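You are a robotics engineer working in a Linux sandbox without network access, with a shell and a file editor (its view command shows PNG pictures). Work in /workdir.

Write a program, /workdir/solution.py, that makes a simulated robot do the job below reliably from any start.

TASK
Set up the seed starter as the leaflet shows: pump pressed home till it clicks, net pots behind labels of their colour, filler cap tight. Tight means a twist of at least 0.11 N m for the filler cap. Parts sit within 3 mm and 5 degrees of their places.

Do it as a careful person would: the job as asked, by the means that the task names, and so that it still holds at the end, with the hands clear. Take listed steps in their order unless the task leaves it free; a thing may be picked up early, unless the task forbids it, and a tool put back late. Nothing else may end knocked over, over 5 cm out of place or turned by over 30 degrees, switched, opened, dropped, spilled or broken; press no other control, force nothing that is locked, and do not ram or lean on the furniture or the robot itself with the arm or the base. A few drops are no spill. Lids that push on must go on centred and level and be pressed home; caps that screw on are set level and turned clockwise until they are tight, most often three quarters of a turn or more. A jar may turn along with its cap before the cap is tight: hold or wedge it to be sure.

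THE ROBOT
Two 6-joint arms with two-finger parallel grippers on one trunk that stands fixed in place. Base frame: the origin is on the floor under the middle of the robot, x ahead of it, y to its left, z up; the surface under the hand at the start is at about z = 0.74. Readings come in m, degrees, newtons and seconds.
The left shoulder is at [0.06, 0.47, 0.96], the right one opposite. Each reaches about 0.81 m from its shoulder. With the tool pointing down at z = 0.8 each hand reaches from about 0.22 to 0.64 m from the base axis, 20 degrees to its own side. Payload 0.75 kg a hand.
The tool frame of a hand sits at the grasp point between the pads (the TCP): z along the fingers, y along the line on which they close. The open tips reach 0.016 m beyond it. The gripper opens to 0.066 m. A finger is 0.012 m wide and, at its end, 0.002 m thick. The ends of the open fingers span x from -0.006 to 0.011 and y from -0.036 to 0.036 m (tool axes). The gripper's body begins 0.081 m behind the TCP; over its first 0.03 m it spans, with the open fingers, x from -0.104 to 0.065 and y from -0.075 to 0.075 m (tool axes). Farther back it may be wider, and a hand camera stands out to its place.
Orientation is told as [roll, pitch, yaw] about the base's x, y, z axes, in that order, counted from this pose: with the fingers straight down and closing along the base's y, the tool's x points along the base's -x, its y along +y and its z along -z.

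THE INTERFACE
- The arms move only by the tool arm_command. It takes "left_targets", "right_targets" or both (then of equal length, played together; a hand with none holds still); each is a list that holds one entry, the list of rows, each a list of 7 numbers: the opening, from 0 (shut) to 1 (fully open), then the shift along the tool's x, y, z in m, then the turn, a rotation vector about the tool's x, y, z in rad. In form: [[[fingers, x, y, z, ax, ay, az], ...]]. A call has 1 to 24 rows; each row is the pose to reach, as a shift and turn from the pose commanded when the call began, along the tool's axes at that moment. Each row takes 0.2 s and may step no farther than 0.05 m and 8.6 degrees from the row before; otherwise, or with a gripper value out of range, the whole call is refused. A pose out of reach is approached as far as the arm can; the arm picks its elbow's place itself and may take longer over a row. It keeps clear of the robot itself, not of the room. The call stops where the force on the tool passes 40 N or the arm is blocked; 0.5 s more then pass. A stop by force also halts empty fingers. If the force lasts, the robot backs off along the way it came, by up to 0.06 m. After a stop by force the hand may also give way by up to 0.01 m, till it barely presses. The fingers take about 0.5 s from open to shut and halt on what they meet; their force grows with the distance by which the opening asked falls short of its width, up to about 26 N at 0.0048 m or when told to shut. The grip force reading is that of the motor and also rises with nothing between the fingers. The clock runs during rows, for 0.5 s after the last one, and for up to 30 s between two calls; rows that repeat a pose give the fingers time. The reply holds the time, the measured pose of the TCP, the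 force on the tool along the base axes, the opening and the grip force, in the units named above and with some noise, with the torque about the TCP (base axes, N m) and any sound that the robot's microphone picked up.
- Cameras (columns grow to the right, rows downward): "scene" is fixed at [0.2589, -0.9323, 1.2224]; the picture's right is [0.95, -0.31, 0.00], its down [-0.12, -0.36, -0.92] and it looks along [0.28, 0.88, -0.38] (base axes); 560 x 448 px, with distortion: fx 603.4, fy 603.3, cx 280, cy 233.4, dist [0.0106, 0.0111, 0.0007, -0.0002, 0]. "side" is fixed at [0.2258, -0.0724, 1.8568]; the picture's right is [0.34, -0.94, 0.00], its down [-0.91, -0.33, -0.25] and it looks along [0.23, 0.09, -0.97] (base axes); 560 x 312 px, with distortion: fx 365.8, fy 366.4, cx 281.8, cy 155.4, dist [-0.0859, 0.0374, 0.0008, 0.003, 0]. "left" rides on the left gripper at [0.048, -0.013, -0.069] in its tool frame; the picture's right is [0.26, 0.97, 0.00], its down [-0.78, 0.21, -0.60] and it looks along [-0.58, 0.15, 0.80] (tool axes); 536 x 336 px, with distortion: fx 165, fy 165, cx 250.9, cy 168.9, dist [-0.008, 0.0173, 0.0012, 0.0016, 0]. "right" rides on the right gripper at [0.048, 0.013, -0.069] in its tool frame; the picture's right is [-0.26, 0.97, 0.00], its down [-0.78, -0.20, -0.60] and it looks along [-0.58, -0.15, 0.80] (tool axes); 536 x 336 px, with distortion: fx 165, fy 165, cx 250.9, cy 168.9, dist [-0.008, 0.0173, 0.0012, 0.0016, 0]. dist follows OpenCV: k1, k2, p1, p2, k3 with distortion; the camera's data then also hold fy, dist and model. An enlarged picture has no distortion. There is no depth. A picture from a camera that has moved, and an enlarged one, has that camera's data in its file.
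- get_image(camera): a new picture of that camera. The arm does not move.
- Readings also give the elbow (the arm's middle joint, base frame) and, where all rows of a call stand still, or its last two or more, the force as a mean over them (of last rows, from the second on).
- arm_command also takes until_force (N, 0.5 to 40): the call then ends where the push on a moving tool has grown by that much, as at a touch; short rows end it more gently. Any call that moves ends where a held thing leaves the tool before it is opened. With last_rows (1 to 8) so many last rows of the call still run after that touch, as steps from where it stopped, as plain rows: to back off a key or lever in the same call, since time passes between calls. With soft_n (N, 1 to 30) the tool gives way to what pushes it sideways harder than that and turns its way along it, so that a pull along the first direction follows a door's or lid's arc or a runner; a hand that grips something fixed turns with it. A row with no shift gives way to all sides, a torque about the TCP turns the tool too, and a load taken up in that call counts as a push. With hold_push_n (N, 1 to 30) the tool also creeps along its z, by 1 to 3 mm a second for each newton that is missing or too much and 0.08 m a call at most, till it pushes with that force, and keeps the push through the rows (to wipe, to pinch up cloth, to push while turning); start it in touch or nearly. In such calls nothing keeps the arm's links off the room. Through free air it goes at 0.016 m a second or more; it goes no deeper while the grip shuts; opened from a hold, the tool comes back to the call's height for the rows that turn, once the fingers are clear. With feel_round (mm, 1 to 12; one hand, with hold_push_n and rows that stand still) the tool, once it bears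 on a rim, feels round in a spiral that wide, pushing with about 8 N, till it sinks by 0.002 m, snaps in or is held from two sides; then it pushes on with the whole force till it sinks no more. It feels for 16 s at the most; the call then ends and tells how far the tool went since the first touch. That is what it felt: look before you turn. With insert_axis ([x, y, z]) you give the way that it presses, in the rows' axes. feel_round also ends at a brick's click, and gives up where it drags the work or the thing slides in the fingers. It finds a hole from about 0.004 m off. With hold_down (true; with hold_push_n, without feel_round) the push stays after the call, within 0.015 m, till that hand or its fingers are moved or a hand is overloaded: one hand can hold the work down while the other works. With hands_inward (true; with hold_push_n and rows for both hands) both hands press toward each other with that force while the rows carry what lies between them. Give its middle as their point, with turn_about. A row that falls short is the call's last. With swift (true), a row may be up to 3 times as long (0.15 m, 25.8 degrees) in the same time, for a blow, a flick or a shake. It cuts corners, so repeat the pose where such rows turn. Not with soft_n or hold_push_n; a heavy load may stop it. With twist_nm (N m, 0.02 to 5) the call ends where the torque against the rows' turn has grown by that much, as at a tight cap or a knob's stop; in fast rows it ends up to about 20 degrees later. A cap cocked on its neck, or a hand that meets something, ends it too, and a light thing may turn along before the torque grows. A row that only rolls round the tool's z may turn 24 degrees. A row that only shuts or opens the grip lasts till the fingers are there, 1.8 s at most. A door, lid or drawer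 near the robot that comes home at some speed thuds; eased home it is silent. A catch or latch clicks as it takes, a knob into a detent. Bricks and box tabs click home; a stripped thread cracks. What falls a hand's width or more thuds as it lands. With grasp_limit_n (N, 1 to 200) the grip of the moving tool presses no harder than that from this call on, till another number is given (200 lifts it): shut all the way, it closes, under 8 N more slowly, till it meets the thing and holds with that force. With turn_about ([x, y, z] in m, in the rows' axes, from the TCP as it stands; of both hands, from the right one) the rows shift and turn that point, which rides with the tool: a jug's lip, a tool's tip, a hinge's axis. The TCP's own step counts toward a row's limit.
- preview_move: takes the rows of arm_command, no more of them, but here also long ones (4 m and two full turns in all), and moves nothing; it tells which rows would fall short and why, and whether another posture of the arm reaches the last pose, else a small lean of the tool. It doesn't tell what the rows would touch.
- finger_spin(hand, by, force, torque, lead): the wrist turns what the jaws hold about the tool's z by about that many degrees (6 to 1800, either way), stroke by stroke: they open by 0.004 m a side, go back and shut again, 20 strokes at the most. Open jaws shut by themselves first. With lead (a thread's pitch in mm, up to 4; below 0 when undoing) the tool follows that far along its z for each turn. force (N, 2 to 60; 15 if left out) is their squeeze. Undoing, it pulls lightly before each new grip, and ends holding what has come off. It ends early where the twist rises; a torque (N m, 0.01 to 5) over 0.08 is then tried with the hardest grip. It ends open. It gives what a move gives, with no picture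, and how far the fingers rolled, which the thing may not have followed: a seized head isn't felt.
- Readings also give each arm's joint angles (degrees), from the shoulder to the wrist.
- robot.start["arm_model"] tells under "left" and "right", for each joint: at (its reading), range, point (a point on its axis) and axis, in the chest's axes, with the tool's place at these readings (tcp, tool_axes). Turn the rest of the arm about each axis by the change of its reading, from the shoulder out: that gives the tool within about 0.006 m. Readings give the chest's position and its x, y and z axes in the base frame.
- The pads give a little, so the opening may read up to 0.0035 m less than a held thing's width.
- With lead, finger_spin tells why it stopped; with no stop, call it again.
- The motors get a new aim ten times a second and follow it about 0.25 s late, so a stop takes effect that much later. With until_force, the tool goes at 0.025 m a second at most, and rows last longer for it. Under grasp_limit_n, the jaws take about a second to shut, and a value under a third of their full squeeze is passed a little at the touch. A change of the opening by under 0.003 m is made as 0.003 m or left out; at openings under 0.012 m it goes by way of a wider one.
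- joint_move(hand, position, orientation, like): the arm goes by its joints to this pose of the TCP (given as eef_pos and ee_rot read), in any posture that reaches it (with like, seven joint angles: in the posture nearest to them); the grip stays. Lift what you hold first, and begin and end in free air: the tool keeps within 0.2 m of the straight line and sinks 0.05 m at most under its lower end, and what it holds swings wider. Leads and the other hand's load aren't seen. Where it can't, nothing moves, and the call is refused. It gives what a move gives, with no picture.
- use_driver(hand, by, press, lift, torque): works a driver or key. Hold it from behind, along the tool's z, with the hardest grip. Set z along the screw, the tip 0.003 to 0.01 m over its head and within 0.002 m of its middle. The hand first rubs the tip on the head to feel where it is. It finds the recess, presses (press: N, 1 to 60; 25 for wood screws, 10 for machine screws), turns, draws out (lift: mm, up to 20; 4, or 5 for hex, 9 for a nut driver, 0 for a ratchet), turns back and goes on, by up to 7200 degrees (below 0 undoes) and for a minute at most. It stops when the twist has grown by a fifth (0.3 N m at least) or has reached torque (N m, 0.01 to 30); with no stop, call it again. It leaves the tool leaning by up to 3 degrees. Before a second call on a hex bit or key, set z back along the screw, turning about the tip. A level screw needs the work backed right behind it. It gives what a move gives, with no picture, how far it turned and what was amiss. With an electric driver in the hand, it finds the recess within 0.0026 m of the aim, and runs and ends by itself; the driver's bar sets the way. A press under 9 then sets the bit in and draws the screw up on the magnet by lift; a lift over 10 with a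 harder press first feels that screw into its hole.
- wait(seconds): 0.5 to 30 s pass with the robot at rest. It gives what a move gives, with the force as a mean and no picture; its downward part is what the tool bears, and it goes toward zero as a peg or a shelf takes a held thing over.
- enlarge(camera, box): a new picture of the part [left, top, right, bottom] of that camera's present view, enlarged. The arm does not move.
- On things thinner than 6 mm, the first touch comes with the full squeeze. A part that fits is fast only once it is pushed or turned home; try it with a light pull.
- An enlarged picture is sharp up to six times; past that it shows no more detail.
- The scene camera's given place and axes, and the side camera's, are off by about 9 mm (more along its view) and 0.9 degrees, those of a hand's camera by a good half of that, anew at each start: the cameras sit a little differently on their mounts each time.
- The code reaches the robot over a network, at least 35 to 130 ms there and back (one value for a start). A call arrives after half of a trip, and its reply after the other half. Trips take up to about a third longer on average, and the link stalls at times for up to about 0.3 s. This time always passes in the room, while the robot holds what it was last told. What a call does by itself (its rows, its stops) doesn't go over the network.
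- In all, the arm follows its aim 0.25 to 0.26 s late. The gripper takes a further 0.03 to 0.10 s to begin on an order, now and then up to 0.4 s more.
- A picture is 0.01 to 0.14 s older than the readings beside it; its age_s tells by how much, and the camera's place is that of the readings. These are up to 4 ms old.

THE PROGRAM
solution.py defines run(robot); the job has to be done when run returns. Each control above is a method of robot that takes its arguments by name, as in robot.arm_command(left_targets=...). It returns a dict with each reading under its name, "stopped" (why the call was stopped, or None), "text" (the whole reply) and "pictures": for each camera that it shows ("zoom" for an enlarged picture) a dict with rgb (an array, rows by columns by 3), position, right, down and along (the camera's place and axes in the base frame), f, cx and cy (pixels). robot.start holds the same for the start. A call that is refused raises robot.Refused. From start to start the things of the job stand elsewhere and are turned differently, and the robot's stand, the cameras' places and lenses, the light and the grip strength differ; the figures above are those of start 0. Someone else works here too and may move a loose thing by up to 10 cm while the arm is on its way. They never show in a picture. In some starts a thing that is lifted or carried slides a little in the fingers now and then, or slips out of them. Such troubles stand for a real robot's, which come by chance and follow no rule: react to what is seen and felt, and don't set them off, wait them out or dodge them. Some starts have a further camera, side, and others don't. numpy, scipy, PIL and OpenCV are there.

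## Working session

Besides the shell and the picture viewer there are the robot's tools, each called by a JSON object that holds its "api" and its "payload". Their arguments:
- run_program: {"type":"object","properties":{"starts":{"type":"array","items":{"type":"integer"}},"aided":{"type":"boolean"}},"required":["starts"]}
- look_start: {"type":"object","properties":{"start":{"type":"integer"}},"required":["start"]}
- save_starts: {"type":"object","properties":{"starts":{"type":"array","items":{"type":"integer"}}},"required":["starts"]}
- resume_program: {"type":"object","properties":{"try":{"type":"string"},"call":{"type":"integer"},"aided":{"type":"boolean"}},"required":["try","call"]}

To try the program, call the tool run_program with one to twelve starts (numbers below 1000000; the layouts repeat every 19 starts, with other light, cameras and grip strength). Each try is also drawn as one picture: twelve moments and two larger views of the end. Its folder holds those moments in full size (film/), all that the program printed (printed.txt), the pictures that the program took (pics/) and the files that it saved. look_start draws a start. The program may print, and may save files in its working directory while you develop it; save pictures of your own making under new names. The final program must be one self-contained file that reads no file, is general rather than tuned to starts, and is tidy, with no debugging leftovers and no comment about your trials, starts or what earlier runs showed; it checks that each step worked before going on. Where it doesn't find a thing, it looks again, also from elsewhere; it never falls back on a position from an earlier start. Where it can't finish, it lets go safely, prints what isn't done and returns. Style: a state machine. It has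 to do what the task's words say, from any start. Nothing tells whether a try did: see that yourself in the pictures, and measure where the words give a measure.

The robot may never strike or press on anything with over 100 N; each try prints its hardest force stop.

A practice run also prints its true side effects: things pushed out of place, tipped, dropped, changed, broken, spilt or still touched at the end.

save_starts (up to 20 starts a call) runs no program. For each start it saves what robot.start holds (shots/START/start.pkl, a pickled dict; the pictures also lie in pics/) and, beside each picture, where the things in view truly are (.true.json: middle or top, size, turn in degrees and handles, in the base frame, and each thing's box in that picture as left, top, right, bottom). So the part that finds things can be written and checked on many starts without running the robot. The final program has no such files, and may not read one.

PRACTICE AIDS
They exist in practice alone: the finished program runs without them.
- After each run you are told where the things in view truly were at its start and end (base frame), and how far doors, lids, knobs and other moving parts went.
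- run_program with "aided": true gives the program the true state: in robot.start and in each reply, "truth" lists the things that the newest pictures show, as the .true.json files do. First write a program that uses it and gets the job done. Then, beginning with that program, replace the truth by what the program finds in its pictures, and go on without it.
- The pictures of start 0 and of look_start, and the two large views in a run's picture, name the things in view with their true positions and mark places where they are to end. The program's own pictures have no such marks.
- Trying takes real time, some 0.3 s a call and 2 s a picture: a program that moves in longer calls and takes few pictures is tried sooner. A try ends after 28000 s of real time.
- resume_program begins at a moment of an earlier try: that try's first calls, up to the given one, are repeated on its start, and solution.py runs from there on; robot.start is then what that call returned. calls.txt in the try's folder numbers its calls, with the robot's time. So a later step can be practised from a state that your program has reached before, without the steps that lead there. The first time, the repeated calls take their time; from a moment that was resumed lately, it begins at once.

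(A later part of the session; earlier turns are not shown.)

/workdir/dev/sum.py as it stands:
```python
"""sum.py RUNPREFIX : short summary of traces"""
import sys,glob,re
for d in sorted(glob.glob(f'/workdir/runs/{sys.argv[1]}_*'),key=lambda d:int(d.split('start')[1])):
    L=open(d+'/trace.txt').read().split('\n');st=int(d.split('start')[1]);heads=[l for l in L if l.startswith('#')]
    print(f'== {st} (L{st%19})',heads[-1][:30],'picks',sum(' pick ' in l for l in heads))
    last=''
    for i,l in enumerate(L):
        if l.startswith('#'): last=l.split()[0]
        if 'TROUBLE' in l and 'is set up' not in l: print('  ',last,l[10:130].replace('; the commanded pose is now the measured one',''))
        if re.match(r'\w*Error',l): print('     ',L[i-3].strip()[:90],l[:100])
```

```bash
cd /workdir; python3 dev/sum.py 028 | cut -c1-200 | head -120
```

```text
== 173 (L2) #1813 t2623 clear_hands lamp p picks 16
   #704 carry: the lamp hood is not seen in the fingers
   #799 carry: the lamp hood is not seen in the fingers
   #895 carry: the lamp hood is not seen in the fingers
   #991 carry: the lamp hood is not seen in the fingers
   #998 survey_table: the right arm was stopped on its way: stopped in row 7 (right hand): the held thing left the tool; the com
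   #1183 inspect: no longer in place: lamp post
   #1247 find_tank: the tank was not found
   #1314 find_tank: the tank was not found
   #1379 find_tank: the tank was not found
   #1446 find_tank: the tank was not found
   #1511 find_tank: the tank was not found
   #1576 find_tank: the tank was not found
   #1643 find_tank: the tank was not found
   #1710 find_tank: the tank was not found
   #1775 find_tank: the tank was not seen well enough
   #1813 Not fitted: lamp post
== 174 (L3) #1406 t2008 clear_hands lamp p picks 18
   #802 inspect: no longer in place: lamp post
   #865 find_tank: the tank was not found
   #930 find_tank: the tank was not found
   #997 find_tank: the tank was not found
   #1062 find_tank: the tank was not found
   #1127 find_tank: the tank was not found
   #1194 find_tank: the tank was not found
   #1259 find_tank: the tank was not found
   #1324 find_tank: the tank was not found
   #1391 find_tank: the tank was not found
   #1406 Not fitted: lamp post
== 179 (L8) #1495 t2306 clear_hands lamp p picks 18
   #784 inspect: no longer in place: lamp post
   #849 find_tank: the tank was not found
   #922 find_tank: the tank was not seen well enough
   #1005 find_tank: the tank was not found
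   #1076 find_tank: the tank was not seen well enough
   #1182 find_tank: the tank was not found
   #1251 find_tank: the tank was not seen well enough
   #1325 find_tank: the tank was not seen well enough
   #1403 find_tank: the tank was not found
   #1472 find_tank: the tank was not seen well enough
   #1495 Not fitted: lamp post
== 180 (L9) #1781 t2696 clear_hands lamp p picks 22
   #274 pick: the deck is not where it was
   #416 fit: the tank is not where it was
   #686 check: the peat cone does not sit well
   #762 check: the dome does not sit well
   #804 check: the dome does not sit well
   #1154 inspect: no longer in place: lamp post
   #1218 find_tank: the tank was not found
   #1285 find_tank: the tank was not found
   #1354 find_tank: the tank was not found
   #1423 find_tank: the tank was not found
   #1490 find_tank: the tank was not found
   #1559 find_tank: the tank was not found
   #1626 find_tank: the tank was not found
   #1693 find_tank: the tank was not found
   #1762 find_tank: the tank was not found
   #1781 Not fitted: lamp post
== 182 (L11) #1944 t2868 clear_hands   picks 18
   #780 inspect: no longer in place: lamp post
   #843 find_tank: the tank was not found
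   #908 find_tank: the tank was not found
   #975 find_tank: the tank was not found
   #1040 find_tank: the tank was not seen well enough
   #1121 find_tank: the tank was not found
   #1188 find_tank: the tank was not seen well enough
   #1270 find_tank: the tank was not found
   #1335 find_tank: the tank was not found
   #1538 pull_tank: the tank is not where it was
   #1593 find_tank: the tank was not found
   #1658 find_tank: the tank was not found
   #1726 find_tank: the tank was not seen well enough
   #1901 search: the lamp post was not found
   #1944 Not fitted: lamp post
== 183 (L12) #836 t1190 clear_hands lamp ho picks 18
== 184 (L13) #854 t1227 clear_hands lamp ho picks 20
== 188 (L17) #1571 t2326 clear_hands lamp p picks 19
   #309 pick: the fingers shut to 0 mm instead of 40
   #937 inspect: no longer in place: lamp post
   #1002 find_tank: the tank was not found
   #1067 find_tank: the tank was not found
   #1132 find_tank: the tank was not found
   #1201 find_tank: the tank was not seen well enough
   #1282 find_tank: the tank was not seen well enough
   #1355 find_tank: the tank was not found
   #1424 find_tank: the tank was not found
   #1489 find_tank: the tank was not found
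   #1554 find_tank: the tank was not found
   #1571 Not fitted: lamp post
```

```bash
cd /workdir; dev/tw 028_start174 790 803 170 | head -90
```

```text
#796 t1188 secure lamp hood 
#800 t1193 check lamp hood 
     sight #802 lamp hood m0.80 s0.59 t1.00 [ 0.1 -1.   0.5] [ 0.7 -0.6 -0.1]
     sight #802 lamp hood m0.79 s0.60 t1.00 [ 0.  -0.4  0. ] [ 0.2 -0.1  0.2]
     TRUE lamp hood [  0.1  -2.  189. ] yaw 0 tilt 4 | believed [  0.4  -1.9 189.1]
#802 t1194 next_part lamp hood 
#802 t1194 inspect lamp hood 
     sight #816 lamp hood m0.73 s0.59 t1.00 [-0.3 -0.  -0.1] [ 0.6  0.4 -0.3]
     sight #816 lamp hood m0.89 s0.77 t1.00 [0.3 0.2 0.3] [ 0.5  0.1 -0.2]
     sight #816 lamp hood m0.77 s0.69 t1.00 [ 0.4 -0.1 -0.3] [ 0.4  0.6 -0.4]
     sight #816 lamp hood m0.91 s0.91 t1.00 [0.  0.1 0. ] [ 0.4  0.2 -0.3]
     sight #816 lamp hood m0.72 s0.59 t1.00 [-0.2 -0.5 -0.1] [ 0.9  0.2 -0.1]
     sight #816 lamp hood m0.75 s0.58 t1.00 [-0.1 -0.5 -0. ] [0.6 0.2 0.1]
     sight #816 lamp hood m0.89 s0.77 t1.00 [ 0.3 -0.2  0.3] [ 0.6 -0.   0.1]
     sight #816 lamp hood m0.90 s0.77 t1.00 [ 0.4 -0.1  0. ] [ 0.3 -0.  -0. ]
     sight #816 lamp hood m0.78 s0.68 t1.00 [ 0.1 -0.5 -0.4] [ 0.7  0.5 -0.4]
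     sight #816 lamp hood m0.78 s0.69 t1.00 [ 0.6 -0.2  0. ] [0.3 0.3 0.3]
     sight #816 lamp hood m0.91 s0.91 t1.00 [ 0.1 -0.3  0. ] [ 0.6  0.1 -0. ]
     sight #816 lamp hood m0.90 s0.91 t1.00 [ 0.1 -0.3 -0. ] [ 0.4 -0.  -0.1]
     sight #816 lamp post m0.68 s0.52 t0.95 [-2.1 -0.5  0.5] [ 0.9 -1.8  0.7]
     sight #816 lamp post m0.44 s0.11 t0.96 [-0.6  0.9 -0. ] [-0.4 -0.2 -0. ]
     sight #816 lamp post m0.62 s0.51 t1.00 [-1.5  1.   0.1] [-0.6 -1.7 -0. ]
     sight #816 lamp post m0.53 s0.14 t0.96 [-0.9 -0.9 -0.5] [ 0.4 -0.7 -0. ]
     sight #816 lamp post m0.71 s0.52 t0.95 [-2.3 -0.9  0.3] [-0.2 -2.4  0.7]
     sight #816 lamp post m0.47 s0.51 t0.94 [-4.1  1.3  0. ] [ 0.2 -0.3 -1.5]
     sight #816 lamp post m0.69 s0.49 t1.00 [-1.7  0.7  0.2] [ 0.7 -2.7 -0.7]
     sight #816 lamp post m0.45 s0.48 t0.98 [-0.1  1.9 -0. ] [-0.1 -0.   0.6]
     sight #816 dome m0.55 s1.00 t0.79 [ 0.   0.1 -0.6] [ 0.1 -0.1  0. ]
     sight #816 dome m0.84 s0.29 t0.97 [0.2 0.  0.2] [ 0.2  0.2 -0.1]
     sight #816 dome m0.38 s0.69 t0.90 [-0.3 -0.2 -0.3] [ 0.3 -0.3 -0.1]
     sight #816 dome m0.82 s0.48 t0.98 [ 0.2  0.3 -0.4] [-0.3  0.6  0.1]
     sight #816 dome m0.67 s0.69 t0.78 [-0.5  0.1 -1.4] [ 0.9 -0.5 -0.8]
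     sight #816 dome m0.55 s1.00 t0.79 [ 0.8 -0.4 -0. ] [ 0.   0.  -0.5]
     sight #816 dome m0.41 s0.66 t0.90 [-0.8 -1.3 -1.5] [ 1.3 -1.3 -0.2]
     sight #816 dome m0.38 s0.69 t0.91 [ 0.2 -0.3 -0. ] [ 0.  -0.  -0.2]
     sight #816 dome m0.84 s0.38 t0.98 [ 0.4 -0.1 -0.8] [-1.1  0.3 -0. ]
     sight #816 dome m0.83 s0.48 t0.98 [ 0.3  0.3 -0. ] [-0.   0.1  0. ]
     sight #816 dome m0.62 s0.98 t1.00 [-0.6 -0.3 -0.9] [-0.2 -0.3 -0.2]
     sight #816 dome m0.87 s0.41 t1.00 [ 0.3 -0.3 -0.2] [ 0.3  0.4 -0. ]
     sight #816 dome m0.59 s1.00 t1.00 [ 0.1 -0.5 -0.5] [ 0.  -0.5 -0. ]
     sight #816 dome m0.86 s0.45 t1.00 [ 0.  -0.4 -0.2] [-0.7  0.8  0.1]
     sight #816 dome m0.60 s0.99 t1.00 [-0.7 -1.6 -1.1] [-0.9 -1.4 -1.6]
     sight #816 dome m0.59 s1.00 t1.00 [ 0.3 -2.5 -0. ] [-0. -0. -1.]
     sight #816 dome m0.61 s1.00 t1.00 [-0.2 -2.1 -0.7] [ 1.1 -1.7 -0.6]
     sight #816 dome m0.59 s1.00 t1.00 [ 0.6 -1.3 -0. ] [-0.  -0.1  0.5]
     sight #816 dome m0.86 s0.45 t1.00 [-0.1 -1.6 -0.2] [-0.9  0.8 -0.2]
     sight #816 dome m0.83 s0.46 t1.00 [-0.1 -1.5 -0. ] [-0.1  0.2  0.1]
     sight #816 dome m0.24 s0.76 t0.85 [0.3 1.1 0.7] [ 0.2 -0.4 -0.1]
     sight #816 dome m0.85 s0.44 t1.00 [ 0.2 -0.5 -0.6] [ 0.3  0.5 -0. ]
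     sight #816 dome m0.59 s1.00 t0.94 [ 0.1 -0.9 -0.4] [-0.4 -0.2  0. ]
     sight #816 dome m0.91 s0.33 t1.00 [-0.5 -0.7 -0.1] [-0.5  0.3 -0.1]
     sight #816 dome m0.29 s0.75 t0.85 [-0.5  0.9  0.8] [ 0.  -1.9  0.9]
     sight #816 dome m0.24 s0.75 t0.85 [-0.7  1.6  0. ] [ 0.  -0.  -0.6]
     sight #816 dome m0.67 s0.68 t0.94 [-1.9 -1.4 -1.7] [1.5 1.2 0.6]
     sight #816 dome m0.62 s1.00 t0.93 [-1.7 -0.8 -0. ] [ 0.1  0.  -1.1]
     sight #816 peat cone m0.00 s0.00 t0.22 [0. 0. 0.] [ 0.  0. -0.]
     sight #816 peat cone m0.00 s0.00 t0.01 [-0. -0.  0.] [0. 0. 0.]
     sight #816 peat cone m0.00 s0.00 t0.11 [ 0. -0. -0.] [ 0. -0.  0.]
     sight #816 peat cone m0.00 s0.00 t0.04 [ 0. -0. -0.] [-0.  0. -0.]
     sight #816 peat cone m0.00 s0.00 t0.00 [0. 0. 0.] [-0. -0.  0.]
     sight #816 peat cone m0.00 s0.00 t0.00 [-0. -0.  0.] [ 0.  0. -0.]
     sight #816 peat cone m0.00 s0.00 t0.00 [-0. -0. -0.] [-0. -0.  0.]
     sight #816 peat cone m0.00 s0.00 t0.00 [ 0. -0. -0.] [-0.  0.  0.]
     sight #816 peat cone m0.00 s0.00 t0.20 [ 0. -0.  0.] [ 0. -0.  0.]
     sight #816 peat cone m0.00 s0.00 t0.00 [ 0. -0.  0.] [ 0.  0. -0.]
     sight #816 peat cone m0.00 s0.00 t0.00 [-0. -0. -0.] [-0. -0. -0.]
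     sight #816 peat cone m0.00 s0.00 t0.00 [ 0. -0. -0.] [-0.  0. -0.]
     sight #816 orange net pot m0.00 s0.00 t0.00 [0. 0. 0.] [0. 0. 0.]
     sight #816 orange net pot m0.00 s0.00 t0.00 [-0. -0.  0.] [-0.  0.  0.]
     sight #816 orange net pot m0.00 s0.00 t0.00 [-0. -0. -0.] [-0. -0.  0.]
     sight #816 orange net pot m0.00 s0.00 t0.00 [ 0. -0. -0.] [ 0. -0.  0.]
     sight #816 purple net pot m0.00 s0.00 t0.00 [0. 0. 0.] [ 0. -0. -0.]
     sight #816 purple net pot m0.00 s0.00 t0.00 [-0. -0.  0.] [ 0. -0.  0.]
     sight #816 purple net pot m0.00 s0.00 t0.00 [-0. -0. -0.] [-0.  0.  0.]
     sight #816 purple net pot m0.00 s0.00 t0.00 [ 0. -0. -0.] [-0.  0.  0.]
     sight #816 green net pot m0.00 s0.00 t0.00 [ 0. -0. -0.] [ 0.  0. -0.]
     sight #816 green net pot m0.00 s0.00 t0.00 [ 0. -0. -0.] [-0. -0. -0.]
     sight #816 green net pot m0.00 s0.00 t0.00 [-0. -0.  0.] [-0.  0. -0.]
     sight #816 green net pot m0.00 s0.00 t0.00 [ 0. -0. -0.] [ 0. -0.  0.]
     sight #816 deck m0.47 s0.36 t0.90 [0.5 0.  0.1] [-0.3  0.6  0.4]
     sight #816 deck m0.53 s0.24 t0.99 [ 1.8 -1.1  0.4] [ 0.2  0.  -0.9]
     sight #816 deck m0.44 s0.30 t0.95 [ 0.8 -0.4 -0.4] [-0.7 -0.6  0.6]
     sight #816 deck m0.64 s0.24 t1.00 [ 0.3 -0.1  0.6] [-0.5  0.1 -1.1]
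  TROUBLE inspect: no longer in place: lamp post
```

```bash
cd /workdir; cat src/m3_kinds.py
```

```text
# ------------------------------------------------------------------- the parts of the kit

@dataclass(eq=False)
class Grip:
    """A way to hold a part: the hand's pose in the part's frame."""
    pose: np.ndarray
    width: float
    cost: float = 0.0
    fits: bool = True


def grips_across(axis, width, point, leans, beyond=2.0, cost=0.0, fits=True):
    """Grips that close along an axis of the part, leaning about it, with the camera on either side."""
    closing = {X: about(Z, np.pi / 2), Y: np.eye(4), Z: about(X, np.pi / 2)}[axis]
    return [Grip(shift(np.array(point) * MM) @ closing @ about(Y, np.pi + lean * DEG) @ shift(UP * beyond * MM)
                 @ about(Z, side), width * MM, cost, fits) for lean in leans for side in (0, np.pi)]


@dataclass(eq=False)
class Kind:
    """A kind of part. Its frame has z up and its origin at the foot, as the part is fitted.

    `rests` are the ways in which it lies by itself and `props` those in which it may lean on something.
    `lookalikes` are changes of its pose that leave its outline much the same, and so do
    `slides` of so many millimetres along its z axis when it is held.
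    """
    name: str
    colours: list
    mesh: Mesh
    solids: list
    rests: list
    grips: list = field(default_factory=list)
    symmetry: int = 0
    squeeze: float = 200.0
    mass: float = 0.02
    least_match: float = 0.5
    props: list = ()
    lookalikes: list = ()
    slides: list = (0,)

    def __post_init__(self):
        self.points = block_points(self.solids, 11 * MM)
        self.rests, self.props = ([self.grounded(turn) for turn in turns] for turns in (self.rests, self.props))
        self.grips = [grip for grip in self.grips if self.suits(grip)]
        self.lookalikes = self.lookalikes or [shift(self.mesh.centre) @ lying(180) @ shift(-self.mesh.centre)]

    def grounded(self, turn):
        """The pose in which the part, so turned, touches the ground with its middle over the origin."""
        return shift(-np.r_[apply(turn, self.mesh.centre)[:2], apply(turn, self.mesh.vertices)[:, Z].min()]) @ turn

    def suits(self, grip):
        """Whether the hand meets the part only with its fingertips."""
        points = apply(grip.pose, np.vstack([finger_points(grip.width), BODY_POINTS]))
        distance = np.min([block_distance(solid, points) for solid in self.solids], 0)
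        return distance.min() > -1.6 * MM and distance[-len(BODY_POINTS):].min() > BODY_SWELL + 5 * MM

    @property
    def twins(self):
        """The turns about z that leave the part as it is; symmetry 0 stands for a round part."""
        return about(Z, full_turn(self.symmetry or 24))

    def yaws(self, rest):
        """Yaws, finely enough spaced for a search, in which the part looks different as it rests."""
        steps = 2 * int(self.mesh.radius / 0.007 + 7)
        if abs(rest[2, 2]) < 0.9:
            return full_turn(steps)
        return full_turn(steps)[:steps // self.symmetry if self.symmetry else 1]


STANDING, INVERTED = np.eye(4), about(X, np.pi)
HOLE_PITCH, OPENING_Y = 64.0, -22.0
PUMP_SEAT, DECK_SEAT, NECK, SOCKET = (32.0, OPENING_Y), (0.0, OPENING_Y, 56.0), (-88.0, 38.0), (0.0, 44.0)
POT_COLOURS = ("green", "purple", "orange")
SIDEWAYS = (0, 10, 20, 30, 45, 60, 75, 90, 105, 120, 135, 150, 165, 180)
LEANS = (0, 10, -10, 20, -20, 32, -32, 45, -45)
ALL_ROUND = range(0, 360, 15)


def lying(degrees=90):
    return about(Y, degrees * DEG)


def rolled(*degrees):
    return list(about(X, np.array(degrees) * DEG))


def tank_kind():
    body = closed(loft([(122.3, 61.3, 7.6, 0), (125, 64, 10.3, 2.7), (125, 64, 10.3, 61.8), (124.8, 63.8, 10, 62)]))
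    body[-1:] = loft([(95.1, 24.1, 0.3, 62), (95.1, 24.1, 0.3, 58.2)], 0, OPENING_Y) + loft(
        [(120, 59, 5, 58.2), (120, 59, 5, 3), (0, 0, 0, 3)])
    socket = loft([(15.05, 11.2, 1, 62), (15.05, 11.2, 1, 86), (11.35, 7.35, 0.3, 86), (11.35, 7.35, 0.3, 62),
                   (0, 0, 0, 62)], *SOCKET, 12)
    neck = lathe([(12.8, 62), (12.8, 71.8), (9, 71.8), (9, 62), (0, 62)], *NECK)
    seat = lathe([(16.4, 7.19), (15.9, 7.2), (0, 7.2)], *PUMP_SEAT)
    solids = [block(125, 64, 10, 0, 6), block(125, 9, 5, 0, 62, 0, -55), block(125, 31, 10, 0, 62, 0, 33),
              block(15, 64, 10, 0, 62, 110), block(15, 64, 10, 0, 62, -110),
              block(15, 11.2, 1, 62, 86, *SOCKET), rod(12.8, 62, 72, *NECK)]
    leans = (*LEANS, 58, -58)
    grips = grips_across(X, 30, (*SOCKET, 72), leans) + grips_across(Y, 22.4, (*SOCKET, 72), leans)
    for x in (0, -55, 55):
        grips += grips_across(Y, 18, (x, -55, 52), leans, cost=6.0 if x else 1.0)
    for x, y in grid([-110, 110], [-34, -10]):
        grips += grips_across(X, 30, (x, y, 56), (32, -32, 45, -45, 58, -58), cost=7.0)
    for turn in shift(np.r_[NECK, 67] * MM) @ about(Z, full_turn(12)):
        grips += [replace(grip, pose=turn @ grip.pose) for grip in grips_across(Y, 25.6, (0, 0, 0), (32, 45, 58), 0.0, 7.0)]
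    return Kind("tank", ["pale"], Mesh([body, socket, neck, seat], [seat[1]]), solids, [STANDING], grips, 1)


def pump_kind():
    rings = closed(lathe([(15.05, 0), (15.05, 17), (12.2, 19.7), (6.6, 19.7), (6.6, 46.1), (5.6, 47.1)]))
    grips = (grips_across(Y, 13, (0, 0, 29), SIDEWAYS[:10]) + grips_across(Y, 13, (0, 0, 38), (0, 10, 20), cost=1.0)
             + grips_across(Y, 30, (0, 0, 9), SIDEWAYS[4:], fits=False)
             + grips_across(Z, 47, (0, 0, 23.5), (0,), cost=1.0, fits=False))
    return Kind("pump", ["blue", "pale"], Mesh([rings], [rings[4]]), [rod(15, 0, 20), rod(6.5, 20, 47)],
                [STANDING, lying(), lying(106)], grips, least_match=0.38)


def deck_kind():
    plate = closed(loft([(94.5, 23.5, 1, 0), (94.5, 23.5, 1, 6.5), (99.6, 28.5, 6.5, 6.5), (99.6, 28.5, 6.5, 16.5)]))
    holes = [lathe([(17.9, 16.51), (17.4, 16.52), (0, 16.53)], place * HOLE_PITCH) for place in (-1, 0, 1)]
    solids = [block(99.6, 5.5, 3, 0, 16.5, 0, y) for y in (-23, 23)] + [
        block(half, 28.5, 3, 0, 16.5, x) for x, half in ((-90.3, 9.3), (-31.8, 14.4), (31.8, 14.4), (90.3, 9.3))]
    grips = (grips_across(Y, 57, (0, 0, 10), LEANS[:3], 1.5) + grips_across(Y, 57, (0, 0, 11.5), LEANS, 1.5, 1.0)
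             + grips_across(X, 30, (HOLE_PITCH / 2, 0, 9), LEANS[:7], cost=4.0))
    return Kind("deck", ["pale"], Mesh([plate, *holes], [hole[1] for hole in holes]), solids, [STANDING], grips, 2,
                mass=0.08, props=[lying(20), *rolled(30, 50, 70, 90)],
                lookalikes=[shift([way * HOLE_PITCH * MM, 0, 0]) for way in (-1, 1)])


def pot_kind(colour):
    mesh = Mesh([closed(lathe([(14, 0), (16.9, 32), (20, 32), (20, 43), (19, 44), (15.9, 44), (12, 3)]))])
    grips = (grips_across(Y, 40, (0, 0, 36.5), SIDEWAYS[:3], 1.0) + grips_across(Y, 40, (0, 0, 38), SIDEWAYS[:8], 1.0, 0.7)
             + grips_across(Y, 31, (0, 0, 14), SIDEWAYS[5:], fits=False)
             + grips_across(Z, 44, (0, 0, 22), (0,), cost=2.0, fits=False))
    return Kind(colour + " net pot", [colour], mesh, [rod(15, 0, 16), rod(16.5, 16, 32), rod(20, 32, 44)],
                [STANDING, lying(79.4), INVERTED], grips, squeeze=14.0)


def cone_kind():
    rings = closed(lathe([(10.8, 0), (13.45, 45.8), (11.6, 47.6), (3.1, 47.6)]))
    grips = (grips_across(Y, 26.4, (0, 0, 39.5), SIDEWAYS[:8], 1.0) + grips_across(Y, 26.7, (0, 0, 44), (0,), 1.0, 6.0)
             + grips_across(Y, 24, (0, 0, 20), SIDEWAYS[4:], fits=False)
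             + grips_across(Z, 47.6, (0, 0, 23.8), (0,), cost=1.0, fits=False))
    return Kind("peat cone", ["brown"], Mesh([rings], [rings[-2]]), [rod(12, 0, 24), rod(13.4, 24, 47.6)],
                [STANDING, lying(86.7), INVERTED], grips, squeeze=6.0)


def dome_kind():
    mesh = Mesh([closed(lathe([(24, 0), (23.4, 31), (22, 35), (8, 36.5)]))])
    return Kind("dome", ["pale"], mesh, [rod(24, 0, 37)], [STANDING, lying(91), INVERTED],
                grips_across(Y, 47.5, (0, 0, 20), SIDEWAYS), squeeze=8.0)


def cap_kind():
    mesh = Mesh([closed(lathe([(13.6, 13), (13.6, 0), (17.07, 0), (17.07, 15), (16.07, 16)]))])
    grips = grips_across(Y, 34, (0, 0, 7), (0,), 1.0) + grips_across(
        Y, 34, (0, 0, 8), SIDEWAYS[1:], 1.0, fits=False)
    return Kind("filler cap", ["blue"], mesh, [rod(17, 0, 16)], [STANDING, lying(), INVERTED], grips)


def post_kind():
    mesh = Mesh([closed(loft([(10.95, 7, 1, 0), (10.95, 7, 1, 118), (7.9, 5, 1, 118), (7.9, 5, 1, 142)], corners=12))])
    leans = [lean for lean in range(-135, 136, 15)]
    grips = [grip for axis, width, cost in ((Y, 14, 0.0), (X, 22, 0.3))
             for height, extra in ((75, 0.0), (100, 0.5))
             for grip in grips_across(axis, width, (0, 0, height), leans, 4.0, cost + extra)]
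    return Kind("lamp post", ["pale"], mesh, [block(11, 7, 1, 0, 118), block(8, 5, 1, 118, 142)],
                [STANDING, *rolled(90), lying()], grips, 2, mass=0.06, props=rolled(25, 45, 62, 118, 135, 155),
                slides=(0, -12, 12, -24, 24, -36))


def hood_kind():
    lamp = closed(loft([(95, 28, 12.4, 1), (95, 28, 12.4, 16)], 0, -66))
    socket = loft([(11, 8, 1, 1), (14.25, 11.1, 1.5, 1), (14.25, 11.1, 1.5, 23), (8.3, 5.4, 0.8, 23),
                   (8.3, 5.4, 0.8, 1), (11, 8, 1, 1)], corners=12)
    arm = closed(loft([(11.8, 14.5, 0, 5), (11.8, 14.5, 0, 12.5)], 0, -24.5, 4))
    solids = [block(95, 28, 12, 0, 16, 0, -66), block(14.25, 11.1, 1, 0, 23), block(11.8, 14.5, 0, 0, 12.5, 0, -24.5)]
    leans = (*LEANS, 58, -58)
    grips = (grips_across(Y, 22.2, (0, 0, 17), LEANS[:3]) + grips_across(Y, 22.2, (0, 0, 18), leans, cost=0.7)
             + grips_across(Y, 56, (0, -66, 9), leans, 1.0, 4.5)
             + grips_across(X, 23.6, (0, -24, 7), leans, cost=1.5, fits=False)
             + grips_across(X, 23.6, (0, -20, 9), range(75, 300, 15), cost=1.5, fits=False)
             + grips_across(X, 28.5, (0, 0, 12), ALL_ROUND, 4.0, 3.0, fits=False))
    return Kind("lamp hood", ["pale"], Mesh([lamp, socket, arm]), solids, [STANDING, *rolled(90, 175.3)], grips, 1,
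                mass=0.12, props=rolled(30, 45, 60, 75, 105, 120, 135, 150, -40, -60, -120, -140))


TANK, PUMP, DECK, CONE, DOME = tank_kind(), pump_kind(), deck_kind(), cone_kind(), dome_kind()
CAP, POST, HOOD = cap_kind(), post_kind(), hood_kind()
POTS = {colour: pot_kind(colour) for colour in POT_COLOURS}


@dataclass(eq=False)
class Slot:
    """A part's place in the tank's frame.

    The part enters its seat at the height `mouth` above that place and is free of the tank at `rise`.
    Where the fingers lack room, they may let it slide the last `drop` into its seat.
    """
    kind: Kind
    pose: np.ndarray
    mouth: float
    rise: float
    drop: float
    thing: object = None
    secured: bool = False


# The hood's weight takes up the play of the post in its socket and its own on the post.
HOOD_DROOP = shift([0, -3.8 * MM, 0]) @ about(X, 4 * DEG)


def leaflet_slots(labels):
    """The places of all parts in the leaflet's order, given the colours of the labels along the tank's x axis."""
    holes = [(place * HOLE_PITCH, OPENING_Y) for place in (-1, 0, 1)]
    rows = [(PUMP, PUMP_SEAT, 7, 10, 72, 0), (DECK, DECK_SEAT[:2], DECK_SEAT[Z], 6, 28, 2),
            *[(POTS[colour], hole, 41, 32, 58, 8) for colour, hole in zip(labels, holes)],
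            *[(CONE, hole, 44, 41, 60, 12) for hole in holes], *[(DOME, hole, 73, 19, 45, 0) for hole in holes],
            (CAP, NECK, 62, 10, 32, 0), (POST, SOCKET, 62, 24, 45, 0), (HOOD, SOCKET, 180, 23, 42, 0)]
    return [Slot(kind, shift(np.r_[place, height] * MM), *np.multiply(heights, MM)) for kind, place, height, *heights in rows]


# The order in which parts are searched for: those that are easy to tell come first.
KIT = [HOOD, DECK, *POTS.values(), CAP, PUMP, DOME, DOME, DOME, CONE, CONE, CONE, POST]
```

```bash
cd /workdir; cat src/m7_fitting.py
```

```text
# ------------------------------------------------------------ fitting shapes to pictures

@dataclass(eq=False)
class Sighting:
    """A shape's pose in the camera's frame and how sharply the edges fix it.

    `match` tells how well the outline runs along edges, `share` how much of it is in sight,
    and `merit` how much of the picture it explains.
    """
    view: View
    seen: np.ndarray
    information: np.ndarray
    match: float = 0.0
    share: float = 0.0
    merit: float = -np.inf

    @property
    def pose(self):
        return self.view.pose @ self.seen


def spread(pose, pivot, level, height, lean, yaw):
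    """The covariance, in its own frame, of a pose that is uncertain by so much about a pivot in the world."""
    into = transport(shift(-pivot) @ pose)
    return into @ np.diag(np.square([level, level, height, lean, lean, yaw])) @ into.T


class Tracer:
    """Lays the outline of a mesh over the edges of a picture; poses are in the camera's frame.

    Parts of the outline may be hidden by things that stay where they are, and by the riders
    of the thing that the mesh stands for, which move with it.
    """

    def __init__(self, view, mesh, occluders=(), masked=True, thing=None):
        self.view, self.mesh = view, mesh
        riders = thing.riders if thing else []
        self.riders = [(rider.kind.mesh, inverse(rider.pose) @ thing.pose) for rider in riders]
        self.occluders = [(other.kind.mesh, inverse(other.pose) @ view.pose) for other in occluders if other not in riders]
        self.clear = view.clear if masked else np.pad(np.ones(np.subtract(view.rgb.shape[:2], 6), np.float32), 3)

    def scale(self, seen):
        """Pixels per metre at the mesh."""
        return self.view.focal / max(apply(seen, self.mesh.centre)[Z], 0.04)

    def outline(self, seen, count):
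        """About that many points of the mesh's outline, their directions in the picture, and which are in sight."""
        spacing = max(2.0, 7 * self.mesh.radius * self.scale(seen) / count) / self.view.focal
        points, normals = self.mesh.outline(inverse(seen)[:3, 3], spacing)
        in_sight = np.ones(len(points), bool)
        for mesh, camera in self.occluders + [(mesh, place @ inverse(seen)) for mesh, place in self.riders]:
            in_sight &= ~mesh.hides(camera[:3, 3], apply(camera @ seen, points))
        return points, unit((normals @ seen[:3, :3].T)[:, :2]), in_sight

    def scan(self, seen, offsets, blur, count=70):
        """For each offset, how well the outline runs along edges and what share of it is in sight."""
        points, across, in_sight = self.outline(seen, count)
        if in_sight.sum() < 4:
            return np.zeros((2, len(offsets)))
        pixels = self.view.pixels(apply(seen, points[in_sight]).astype(np.float32) + np.float32(offsets)[:, None])
        x, y = across[in_sight].T
        field, clear = sample(self.view.orientation(blur), pixels), sample(self.clear, pixels)
        along = (field[..., 0] * (x * x - y * y) + field[..., 1] * 2 * x * y) * clear
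        return along.sum(1) / (clear.sum(1) + 2), clear.sum(1) / len(points)

    def search(self, seen, radius, depths=(0.0,)):
        """The pose shifted across the line of sight, by up to a radius, and along it to where it matches best."""
        step = max(radius / 9, 1.5 / self.scale(seen))
        sideways = np.arange(-9, 10) * step
        x, y, depth = grid(*[sideways[np.abs(sideways) <= radius]] * 2, depths).T
        offsets = np.c_[x, y, 0 * x] + np.outer(depth, unit(apply(seen, self.mesh.centre)))
        match, share = self.scan(seen, offsets, 0.8 * step * self.scale(seen), 120)
        return shift(offsets[np.argmax(match * np.sqrt(share) - 0.06 * (x * x + y * y) / radius ** 2)]) @ seen

    def edges(self, seen, reach):
        """For points of the outline, the likeliest edge within so many pixels, and how distinct it is."""
        points, across, in_sight = self.outline(seen, 220)
        pixels = self.view.pixels(apply(seen, points))
        if len(points):
            in_sight &= sample(self.clear, pixels[None])[0] > 0.9
        points, across, pixels = points[in_sight], across[in_sight], pixels[in_sight]
        if len(points) < 8:
            return None
        steps = np.arange(-reach - 1.5, reach + 1.6, 0.5)
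        profile = sample(self.view.image, pixels[:, None] + across[:, None] * steps[:, None])
        slope, steps = length(emphasised(profile[:, 2:] - profile[:, :-2], profile[:, 1:-1])), steps[2:-2]
        before, here, after = slope[:, :-2], slope[:, 1:-1], slope[:, 2:]
        merit = ((here >= before) & (here > after)) * here ** 0.7 * np.exp(-0.7 * (steps / reach) ** 2)
        pick = np.arange(len(points)), merit.argmax(1)
        bend = np.minimum((before - 2 * here + after)[pick], -1e-6)
        offset = steps[pick[1]] + np.clip(0.25 * (before - after)[pick] / bend, -0.5, 0.5)
        distinct = np.clip(here[pick] / (2 * self.view.faint) - 0.25, 0, 1) * merit.any(1)
        return points, across, pixels + across * offset[:, None], distinct

    def fit(self, seen, expected, covariance, reaches=(7, 5, 3, 2, 2)):
        """Refines a pose by the edges near its outline, weighed against where the mesh is expected."""
        stiffness, information = np.linalg.inv(covariance), np.zeros((6, 6))
        for reach in reaches:
            found = self.edges(seen, reach)
            if found is None:
                return Sighting(self.view, seen, 0 * information)
            points, across, targets, weights = found
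            noise = max(reach / 2.5, 0.7)
            for _ in range(3):
                ahead = apply(seen, points)
                miss = ((self.view.pixels(ahead) - targets) * across).sum(1)
                rate = np.c_[across, -(across * ahead[:, :2]).sum(1) / ahead[:, Z]] * self.view.focal / ahead[:, 2:]
                slopes = np.c_[rate @ seen[:3, :3], np.cross(points, rate @ seen[:3, :3])]
                trust = weights / (1 + (miss / noise) ** 2) ** 2 * min(1, 90 / len(points)) / noise
                information = slopes.T @ (slopes * trust[:, None])
                pull = slopes.T @ (trust * miss) + stiffness @ motion_of(inverse(expected) @ seen)
                seen = seen @ rigid(-np.linalg.solve(information + stiffness, pull))
        (match,), (share,) = self.scan(seen, np.zeros((1, 3)), 0.8, 220)
        return Sighting(self.view, seen, information, match, share, (match - 0.5) * len(points))


class Calibration:
    """Finds the errors of both arms, and the tank's pose, from sightings of the tank and of the fingers."""

    ERROR_SPREAD = np.r_[np.array([0.7, 0.7, 0.7, 2.5, 2.5, 2.5]) * DEG, np.array([4, 4, 9]) * MM, [0.5 * DEG] * 3,
                         np.array([7, 7, 4]) * MM]
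    CAMERA_NOISE = np.diag(np.repeat([0.35 * MM, 0.1 * DEG], 3) ** 2)

    def __init__(self, arms):
        self.arms, self.stations, self.sightings = arms, [], []

    def new_station(self, pose, lean=0.1 * DEG, height=0.3 * MM):
        """The tank has come to stand somewhere else."""
        self.stations.append([pose, np.array([0.05, 0.05, height, lean, lean, 0.5]), np.zeros(6)])

    @property
    def tank(self):
        return self.stations[-1][0] @ rigid(self.stations[-1][2])

    def add(self, sighting, of_tank=True):
        noise = transport(sighting.seen) @ self.CAMERA_NOISE @ transport(sighting.seen).T * (1 if of_tank else 0.3)
        covariance = np.linalg.inv(sighting.information + np.diag(np.repeat([100.0, 1.0], 3))) + noise
        self.sightings.append((sighting.view.arm, sighting.view.joints, len(self.stations) - 1 if of_tank else None,
                               inverse(sighting.seen), np.linalg.cholesky(np.linalg.inv(covariance))))
        self.solve()

    def misses(self, unknowns):
        """How far each sighting lies from what the unknowns predict, in units of its noise."""
        rows = []
        for arm, joints, station, unseen, weights in self.sightings:
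            errors = unknowns[:, 15 * self.arms.index(arm):][:, :15]
            seen = inverse(arm.mount(errors))
            if station is not None:
                tank = self.stations[station][0] @ rigid(unknowns[:, 30 + 6 * station:][:, :6])
                seen = seen @ inverse(arm.hand(joints, errors)) @ tank
            rows.append(motion_of(unseen @ seen) @ weights)
        return np.stack(rows, 1)

    def solve(self):
        unknowns = np.concatenate([arm.errors for arm in self.arms] + [station[2] for station in self.stations])
        scale = np.concatenate([self.ERROR_SPREAD] * 2 + [station[1] for station in self.stations])
        for tolerance in (1e6, 60.0, 25.0, 25.0):
            misses = self.misses(np.vstack([unknowns, unknowns + np.diag(scale) * 1e-4]))
            trust = (1 + (misses[0] ** 2).sum(1, keepdims=True) / tolerance) ** -0.5
            slopes = ((misses[1:] - misses[0]) * trust * 1e4).reshape(len(scale), -1)
            pull = slopes @ (misses[0] * trust).ravel() + unknowns / scale
            unknowns = unknowns - scale * np.linalg.solve(slopes @ slopes.T + np.eye(len(scale)), pull)
        self.residuals = length(misses[0])
        for index, arm in enumerate(self.arms):
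            arm.errors = unknowns[15 * index:][:15]
        for station, motion in zip(self.stations, unknowns[30:].reshape(-1, 6)):
            station[2] = motion


def sight_fingers(view):
    """Where the camera sees its own fingers."""
    tracer = Tracer(view, finger_mesh(view.width), masked=False)
    expected = inverse(view.arm.mount())
    covariance = transport(expected) @ np.diag(Calibration.ERROR_SPREAD[6:12] ** 2) @ transport(expected).T
    starts = [tracer.search(shift(UP * depth) @ expected, 7 * MM) for depth in np.arange(-20, 21, 4) * MM]
    return max((tracer.fit(start, expected, covariance) for start in starts), key=lambda sighting: sighting.match)
```

```bash
cd /workdir; dev/tw 028_start174 816 935 170 | grep -v "^     sight #816" | head -40; cat dev/rep.py
```

```text
#816 t1222 recover lamp post 
#816 t1222 survey_table lamp post 
#865 t1280 find_tank lamp post 
  TROUBLE find_tank: the tank was not found
#880 t1307 recover lamp post 
#880 t1307 survey_table lamp post 
#930 t1365 find_tank lamp post 
  TROUBLE find_tank: the tank was not found
"""rep.py RUN [first_call] : replays a run offline from the state at first_call using that run's own solution.py (or SOL env)"""
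import sys,os,glob,pickle,types,runpy,numpy as np,cv2
sys.path.insert(0,'/workdir/dev');import mont
np.set_printoptions(precision=2,suppress=True,linewidth=190)
def module(path):
    m=types.ModuleType('<run_path>');sys.modules['<run_path>']=m;exec(compile(open(path).read(),path,'exec'),m.__dict__);return m
class End(Exception): pass
class Replay:
    class Refused(Exception): pass
    def __init__(s,run):
        s.L=pickle.load(open(f'/workdir/runs/{run}/log.pkl','rb'));s.start=s.L['start'];s.first=s.L.get('first',0);s.count=s.first;s.sights=[];s.truth=None
    def __getattr__(s,name):
        if name not in('arm_command','enlarge','wait','joint_move','get_image'): raise AttributeError(name)
        def call(**k):
            i=s.count-s.first
            if i>=len(s.L['calls']) or s.L['calls'][i][0]!=name: raise End(f'at {s.count}')
            s.count+=1;r=dict(s.L['calls'][i][2]);r['pictures']={c:{**p,'rgb':cv2.imdecode(p['rgb'],1)} for c,p in r['pictures'].items()};s.truth=r.get('truth') or s.truth;return r
        return call
def load(run,call,state='*',sol=None):
    S=module(sol or os.environ.get('SOL') or f'/workdir/runs/{run}/solution.py');r=Replay(run)
    f=sorted(glob.glob(f'/workdir/runs/{run}/state_{call}_{state}.pkl'),key=os.path.getmtime)[-1];S.nofresh=1;job=S._load(r,f);S._say=lambda *w:None;return S,r,job
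def draw(S,v,mesh,seen,im=None,col=(255,0,0),s=1,n=150):
    if im is None: im=cv2.resize(v.rgb,None,fx=s,fy=s,interpolation=cv2.INTER_CUBIC)
    P,_,_=S.Tracer(v,mesh,masked=False).outline(seen,n);A=S.apply(seen,P)
    for u in (v.pixels(A[A[:,2]>.01])+.5)*s-.5:
        if abs(u).max()<5000: cv2.circle(im,tuple(int(round(a*16)) for a in u),12,col,-1,cv2.LINE_AA,4)
    return im
def show(ims,cols,w): mont.mont([np.ascontiguousarray(i[:,:,::-1]) for i in ims],cols,w)
if __name__=='__main__':
    run=sys.argv[1];want=[int(a) for a in sys.argv[2:]];ims=[]
    states=sorted({int(os.path.basename(f).split('_')[1]) for f in glob.glob(f'/workdir/runs/{run}/state_*')})
    for c in want:
        S,r,job=load(run,max(s for s in states if s<c))
        try:
            while r.count<c: job.step()
        except Exception as e: pass
        p=r.L['calls'][c-1-r.first][2]['pictures']['zoom'];im=cv2.imdecode(p['rgb'],1)
        for (n,k,g),col in zip([x for x in r.sights if x[0]==c],[(255,0,0),(0,255,0),(255,255,0),(0,255,255)]*3): draw(S,g.view,k.mesh,g.seen,im,col)
        cv2.putText(im,str(c),(3,16),0,.6,(255,255,0),2);ims.append(im)
    show(ims,min(3,len(ims)) if len(ims)!=4 else 2,440 if len(ims)>4 or len(ims)==3 else 536)
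```

```bash
cd /workdir; cat src/m8_finding.py
```

```text
# ------------------------------------------------------------------------- finding parts

LEAST_TINT = 0.37


class Chart:
    """What a set of views shows on level slices over the table, apart from things that are known."""

    def __init__(self, world, views, but=()):
        self.world, self.views, self.doubts = world, views, []
        self.unexplained = [view.clear * cv2.warpPerspective(np.float32(world.table), view.homography(TABLE_TOP),
                                                             view.clear.shape[::-1]) for view in views]
        for view, unexplained in zip(views, self.unexplained):
            for mesh, seen in view.load:
                view.paint(unexplained, mesh, seen, 0)
        self.explain([thing for thing in world.things if thing not in but and not world.holder(thing)])

    def explain(self, things):
        for view, unexplained in zip(self.views, self.unexplained):
            camera = inverse(view.pose)
            for thing in things:
                view.paint(unexplained, thing.kind.mesh, camera @ thing.pose, 0)

    def share(self, colours, *heights):
        """For each cell of the slices at some heights, the share of the views that see one of the colours there."""
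        votes = np.zeros(CELLS.shape[:2] + (2,), np.float32)
        for view, unexplained in zip(self.views, self.unexplained):
            ballot = np.dstack([view.shows(colours) * unexplained, unexplained])
            for height in heights:
                votes += cv2.warpPerspective(ballot, np.linalg.inv(view.homography(height)), CELLS.shape[1::-1])
        return votes[..., 0] / (votes[..., 1] + 0.15 * len(heights) ** 2)

    def patches(self, colours, height, area):
        """The cells of each patch of the colours that is larger than an area."""
        mask = cv2.morphologyEx(np.uint8(self.share(colours, height) > 0.6), cv2.MORPH_OPEN, np.ones((5, 5)))
        labels = cv2.connectedComponents(mask)[1]
        return [CELLS[labels == label] for label in np.flatnonzero(np.bincount(labels.ravel()) * CELL ** 2 > area) if label]

    def guesses(self, kind, count, rests=()):
        """For the places where the colours best suit a kind, the poses in which it might rest there."""
        if not self.views:
            return
        poses, scores = [], []
        for rest in rests or kind.rests:
            height = apply(rest, kind.mesh.centre)[Z]
            slices = TABLE_TOP + 5 * MM + height * np.array([1.0] if height < 40 * MM else [0.6, 1.1, 1.6])
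            likeness = self.share(kind.colours, *slices)
            if len(kind.colours) > 1:
                likeness *= cv2.dilate(self.share(kind.colours[:1], *slices), np.ones((17, 17)))
            span = np.arange(-int(kind.mesh.radius / CELL) - 6, int(kind.mesh.radius / CELL) + 7) * CELL
            for pose in about(Z, kind.yaws(rest)) @ rest:
                distance = Obstacle(kind.solids, pose).distance(grid(span, span, [height])).reshape(len(span), -1)
                inside, around = distance < 0, (distance > 5 * MM) & (distance < 12 * MM)
                poses.append(pose)
                scores.append(cv2.filter2D(likeness, -1, inside / inside.sum() - 0.6 * around / around.sum(),
                                           borderType=cv2.BORDER_CONSTANT))
        best = np.max(scores, 0) * self.world.table
        for _ in range(count):
            row, column = np.unravel_index(best.argmax(), best.shape)
            if best[row, column] < 0.22:
                return
            near = np.s_[max(row - 5, 0):row + 6, max(column - 5, 0):column + 6]
            places = [CELLS[near].reshape(-1, 3)[score[near].argmax()] for score in scores]
            floor = (0.88 if kind.mesh.radius > 0.08 else 0.4) * best[row, column]
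            yield [self.world.settled(kind, shift(place + MAT_TOP * UP) @ pose)
                   for place, pose, score in zip(places, poses, scores) if score[near].max() > floor]
            best[length(CELLS - CELLS[row, column]) < max(22 * MM, 0.5 * kind.mesh.radius)] = 0

    def best_views(self, kind, pose):
        """The views that show a part in this pose, the one that shows it best first."""
        points = apply(pose, kind.points[::len(kind.points) // 40 + 1])
        worth = []
        for view, unexplained in zip(self.views, self.unexplained):
            seen = apply(inverse(view.pose), points)
            middle = unit(seen.mean(0))
            share = sample(unexplained, view.pixels(seen)[None]).mean()
            worth.append(share ** 3 * np.sqrt(view.focal / length(seen).mean() * max(middle[Z], 0)) * (share > 0.35))
        return [self.views[index] for index in np.argsort(worth)[::-1] if worth[index] > 0]

    def confirm(self, kind, poses, radius):
        """Tries poses near one place against the edges; gives the best one's sightings in up to three views."""
        tracers = [Tracer(view, kind.mesh, self.world.things) for view in self.best_views(kind, poses[0])[:3]]
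        if not tracers:
            return []
        step = radius / 4.5
        offsets = grid(*[np.arange(-4, 5) * step] * 2, [0.0])
        scores = np.zeros((len(poses), len(offsets)))
        for tracer in tracers[:2]:
            camera = inverse(tracer.view.pose)
            blur = 0.8 * step * tracer.scale(camera @ poses[0])
            scores += [np.prod(tracer.scan(camera @ pose, offsets @ camera[:3, :3].T, blur), 0) for pose in poses]
        finalists = []
        for index in np.argsort(-scores.max(1)):
            pose = shift(offsets[scores[index].argmax()]) @ poses[index]
            turns = [length(pose_change(other, pose)[3:]) for other in finalists if abs(other[Z, Z] - pose[Z, Z]) < 0.15]
            if len(turns) < 3 and min(turns, default=np.pi) > 5 * MM / kind.mesh.radius * len(turns):
                finalists.append(pose)
        fits = [self.refine(kind, tracers, pose) for pose in finalists if not self.world.phantom(kind, pose)]
        return max(fits, key=lambda sightings: sum(max(each.merit, -20) - lean_of(each.pose) for each in sightings),
                   default=[])

    def refine(self, kind, tracers, pose):
        """Fits a resting part to one view after the other."""
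        covariance, sightings = resting_spread(self.world, kind, pose), []
        for tracer in tracers:
            expected = inverse(tracer.view.pose) @ pose
            drift = spread(pose, apply(pose, kind.mesh.centre), MM, MM, 0.3 * DEG, 0.3 * DEG) * bool(sightings)
            sightings.append(tracer.fit(expected, expected, covariance + drift, (5, 3, 2, 2)))
            pose = sightings[-1].pose if sightings[-1].match > kind.least_match else pose
            covariance = np.linalg.inv(np.linalg.inv(covariance + drift) + sightings[-1].information * 0.5)
        return sightings

    def guesses_on(self, kind, bearers):
        """For places all over the first of the bearers, the poses in which a part might rest on them."""
        ground = partial(cell_values, self.world.ground(CELLS, bearers))
        for place in apply(bearers[0].pose, grid(np.arange(-110, 111, 22), np.arange(-55, 56, 22), [0.0]) * MM):
            poses = [planar(*place[:2], 0.0, yaw) @ rest for rest in kind.rests for yaw in kind.yaws(rest)]
            if kind.props:
                yield [settle(kind, pose, ground, np.arange(-24, 25, 4) * DEG) for pose in poses]
            else:
                for height in np.unique(ground(place + grid(*[[-0.008, 0.008]] * 2, [0.0])).round(3)):
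                    yield [raised(pose, height) for pose in poses]

    def find(self, kind, count, margin, guesses, radius=9 * MM):
        """Up to that many parts of a kind that are not yet known, the surest first.

        A part has to match by a margin better than its kind must; what matches less is added to the chart's doubts.
        """
        candidates, sure = [], []
        for poses in guesses:
            if len(sure) >= count:
                break
            if any(other.distance(apply(poses[0], kind.mesh.centre)[None])[0] < 10 * MM for other in sure):
                continue
            sightings = self.confirm(kind, poses, radius)
            if sightings and sightings[0].share > 0.35 and tint(sightings[0], kind) > LEAST_TINT:
                match = np.average([each.match for each in sightings], weights=[each.share ** 2 for each in sightings])
                shown = sightings[:1] + [each for each in sightings if each.match > kind.least_match]
                match = min(match, sightings[0].match + 0.1) * min(1, sightings[0].share + 0.35)
                candidates.append((match, Thing(kind, shown[-1].pose)))
                sure = self.apart(candidates, kind.least_match + 0.25)
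        found = self.apart(candidates, kind.least_match + margin)[:count]
        self.doubts += self.apart(candidates, 0.25)[len(found):count + 1] if len(found) < count else []
        return found

    def apart(self, candidates, least):
        """The things that match better than `least`, the best first, without those that run into others."""
        kept = []
        for match, thing in sorted(candidates, key=lambda candidate: -candidate[0]):
            others = self.world.things + kept
            if (match > least and not self.world.phantom(thing.kind, thing.pose)
                    and all(length(other.centre - thing.centre) > 15 * MM for other in others)
                    and all(other.distance(thing.points).min() > -5 * MM for other in others + [self.world.leaflet])):
                kept.append(thing)
        return kept


def credible(sighting, kind):
    return sighting.match > kind.least_match and sighting.share > 0.2 and tint(sighting, kind) > LEAST_TINT


def tint(sighting, kind):
    """The share of a sighted part that has the colours of its kind."""
    view = sighting.view
    mask = view.paint(np.zeros_like(view.clear), kind.mesh, sighting.seen, 1) * view.clear
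    return (view.shows(kind.colours) * mask).sum() / (mask.sum() + 1)


def resting_spread(world, kind, pose):
    """How uncertain the pose of a part is that rests about there; across the mat's edge it may lean."""
    centre = apply(pose, kind.mesh.centre)
    if world.mat is None:
        return spread(pose, centre, 15 * MM, 12 * MM, 3 * DEG, 8 * DEG)
    if world.rests_level(kind, pose) and apply(pose, kind.points)[:, Z].min() < MAT_TOP + 4 * MM:
        return spread(pose, centre, 6 * MM, 0.7 * MM, 0.8 * DEG, 10 * DEG)
    return spread(pose, centre, 6 * MM, 4 * MM, 5 * DEG, 10 * DEG)


def find_mat(chart):
    """The mat as an obstacle, or None if what is seen of it is too small."""
    patches = chart.patches(["mat"], MAT_TOP, 0.004)
    if not patches:
        return None
    (x, y), sides, angle = cv2.minAreaRect(np.float32(np.vstack(patches)[:, :2] / MM))
    if min(sides) < 250 or max(sides) < 650:
        return None
    return Obstacle([block(sides[0] / 2, sides[1] / 2, 0, 700, MAT_TOP / MM)], planar(x * MM, y * MM, 0, angle * DEG))


def find_leaflet(chart, mat):
    """The leaflet behind the mat, as a leaning wall to keep clear of."""
    behind, middle = apply(mat.pose, block_points(mat.solids, 0.1))[:, X].max(), mat.pose[Y, 3]
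    patches = [cells for cells in chart.patches(["pale"], TABLE_TOP, 0.0015)
               if cells[:, X].max() > CELLS[-3, 0, X] and abs(cells[:, Y].mean() - middle) < 0.35]
    cells = np.vstack(patches or [grid([behind + 20 * MM], [middle - 0.3, middle + 0.3], [0.0])])
    cells = cells[cells[:, X] > behind + 15 * MM]
    right, left = np.percentile(cells[:, Y], [2, 98])
    foot = shift([cells[:, X].min(), (left + right) / 2, TABLE_TOP])
    return Obstacle([block(100, max((left - right) / 2 / MM, 210) + 10, 0, 0, 330, 100)], foot @ about(Y, 12 * DEG))


def find_table(chart, leaflet):
    """The cells of the table on which a part may stand."""
    cells = np.vstack(chart.patches(["wood", "mat"], TABLE_TOP, 0.01))
    table = np.zeros(CELLS.shape[:2], np.uint8)
    cv2.fillConvexPoly(table, cv2.convexHull(np.int32(np.round((cells - CELLS[0, 0]) / CELL))[:, 1::-1].copy()), 1)
    return (cv2.erode(table, np.ones((11, 11))) > 0) & (leaflet.distance(CELLS + TABLE_TOP * UP) > 2 * MM)


def find_fixtures(world, views):
    """Takes note of where the mat, the leaflet and the table's edges are."""
    world.table = np.ones_like(world.table)
    chart = Chart(world, views)
    mat = find_mat(chart)
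    if mat is None:
        raise Trouble("the mat was not found")
    world.mat, world.leaflet = mat, find_leaflet(chart, mat)
    world.table, world.fixtures = find_table(chart, world.leaflet), [TABLE, ROBOT_BASE, mat, world.leaflet]


def sight_tank(view, tank, pose, occluders, sure, least_match):
    """Fits the tank near a pose, trying wider and wider unless sure of it; None if it is not there."""
    tracer, camera = Tracer(view, TANK.mesh, occluders, thing=tank), inverse(view.pose)
    covariance = spread(pose, view.pose[:3, 3], 0.02, 0.02, 3 * DEG, 8 * DEG)
    for radius, turns in [(6 * MM, [0]), (25 * MM, [0, -6, 6])] + [(50 * MM, range(-24, 25, 6))] * (not sure):
        starts = [tracer.search(camera @ pose @ about(Z, turn * DEG), radius, np.linspace(-0.4, 0.4, 3) * radius)
                  for turn in turns]
        starts.sort(key=lambda start: -tracer.scan(start, np.zeros((1, 3)), 4.0, 150)[0][0])
        best = max((tracer.fit(tracer.search(start, radius / 3, np.linspace(-0.3, 0.3, 5) * radius), start, covariance,
                               (12, 8, 5, 3, 2, 2)) for start in starts[:3]), key=lambda sighting: sighting.merit)
        if best.match > least_match and best.share > 0.3:
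            return best
    return None
```

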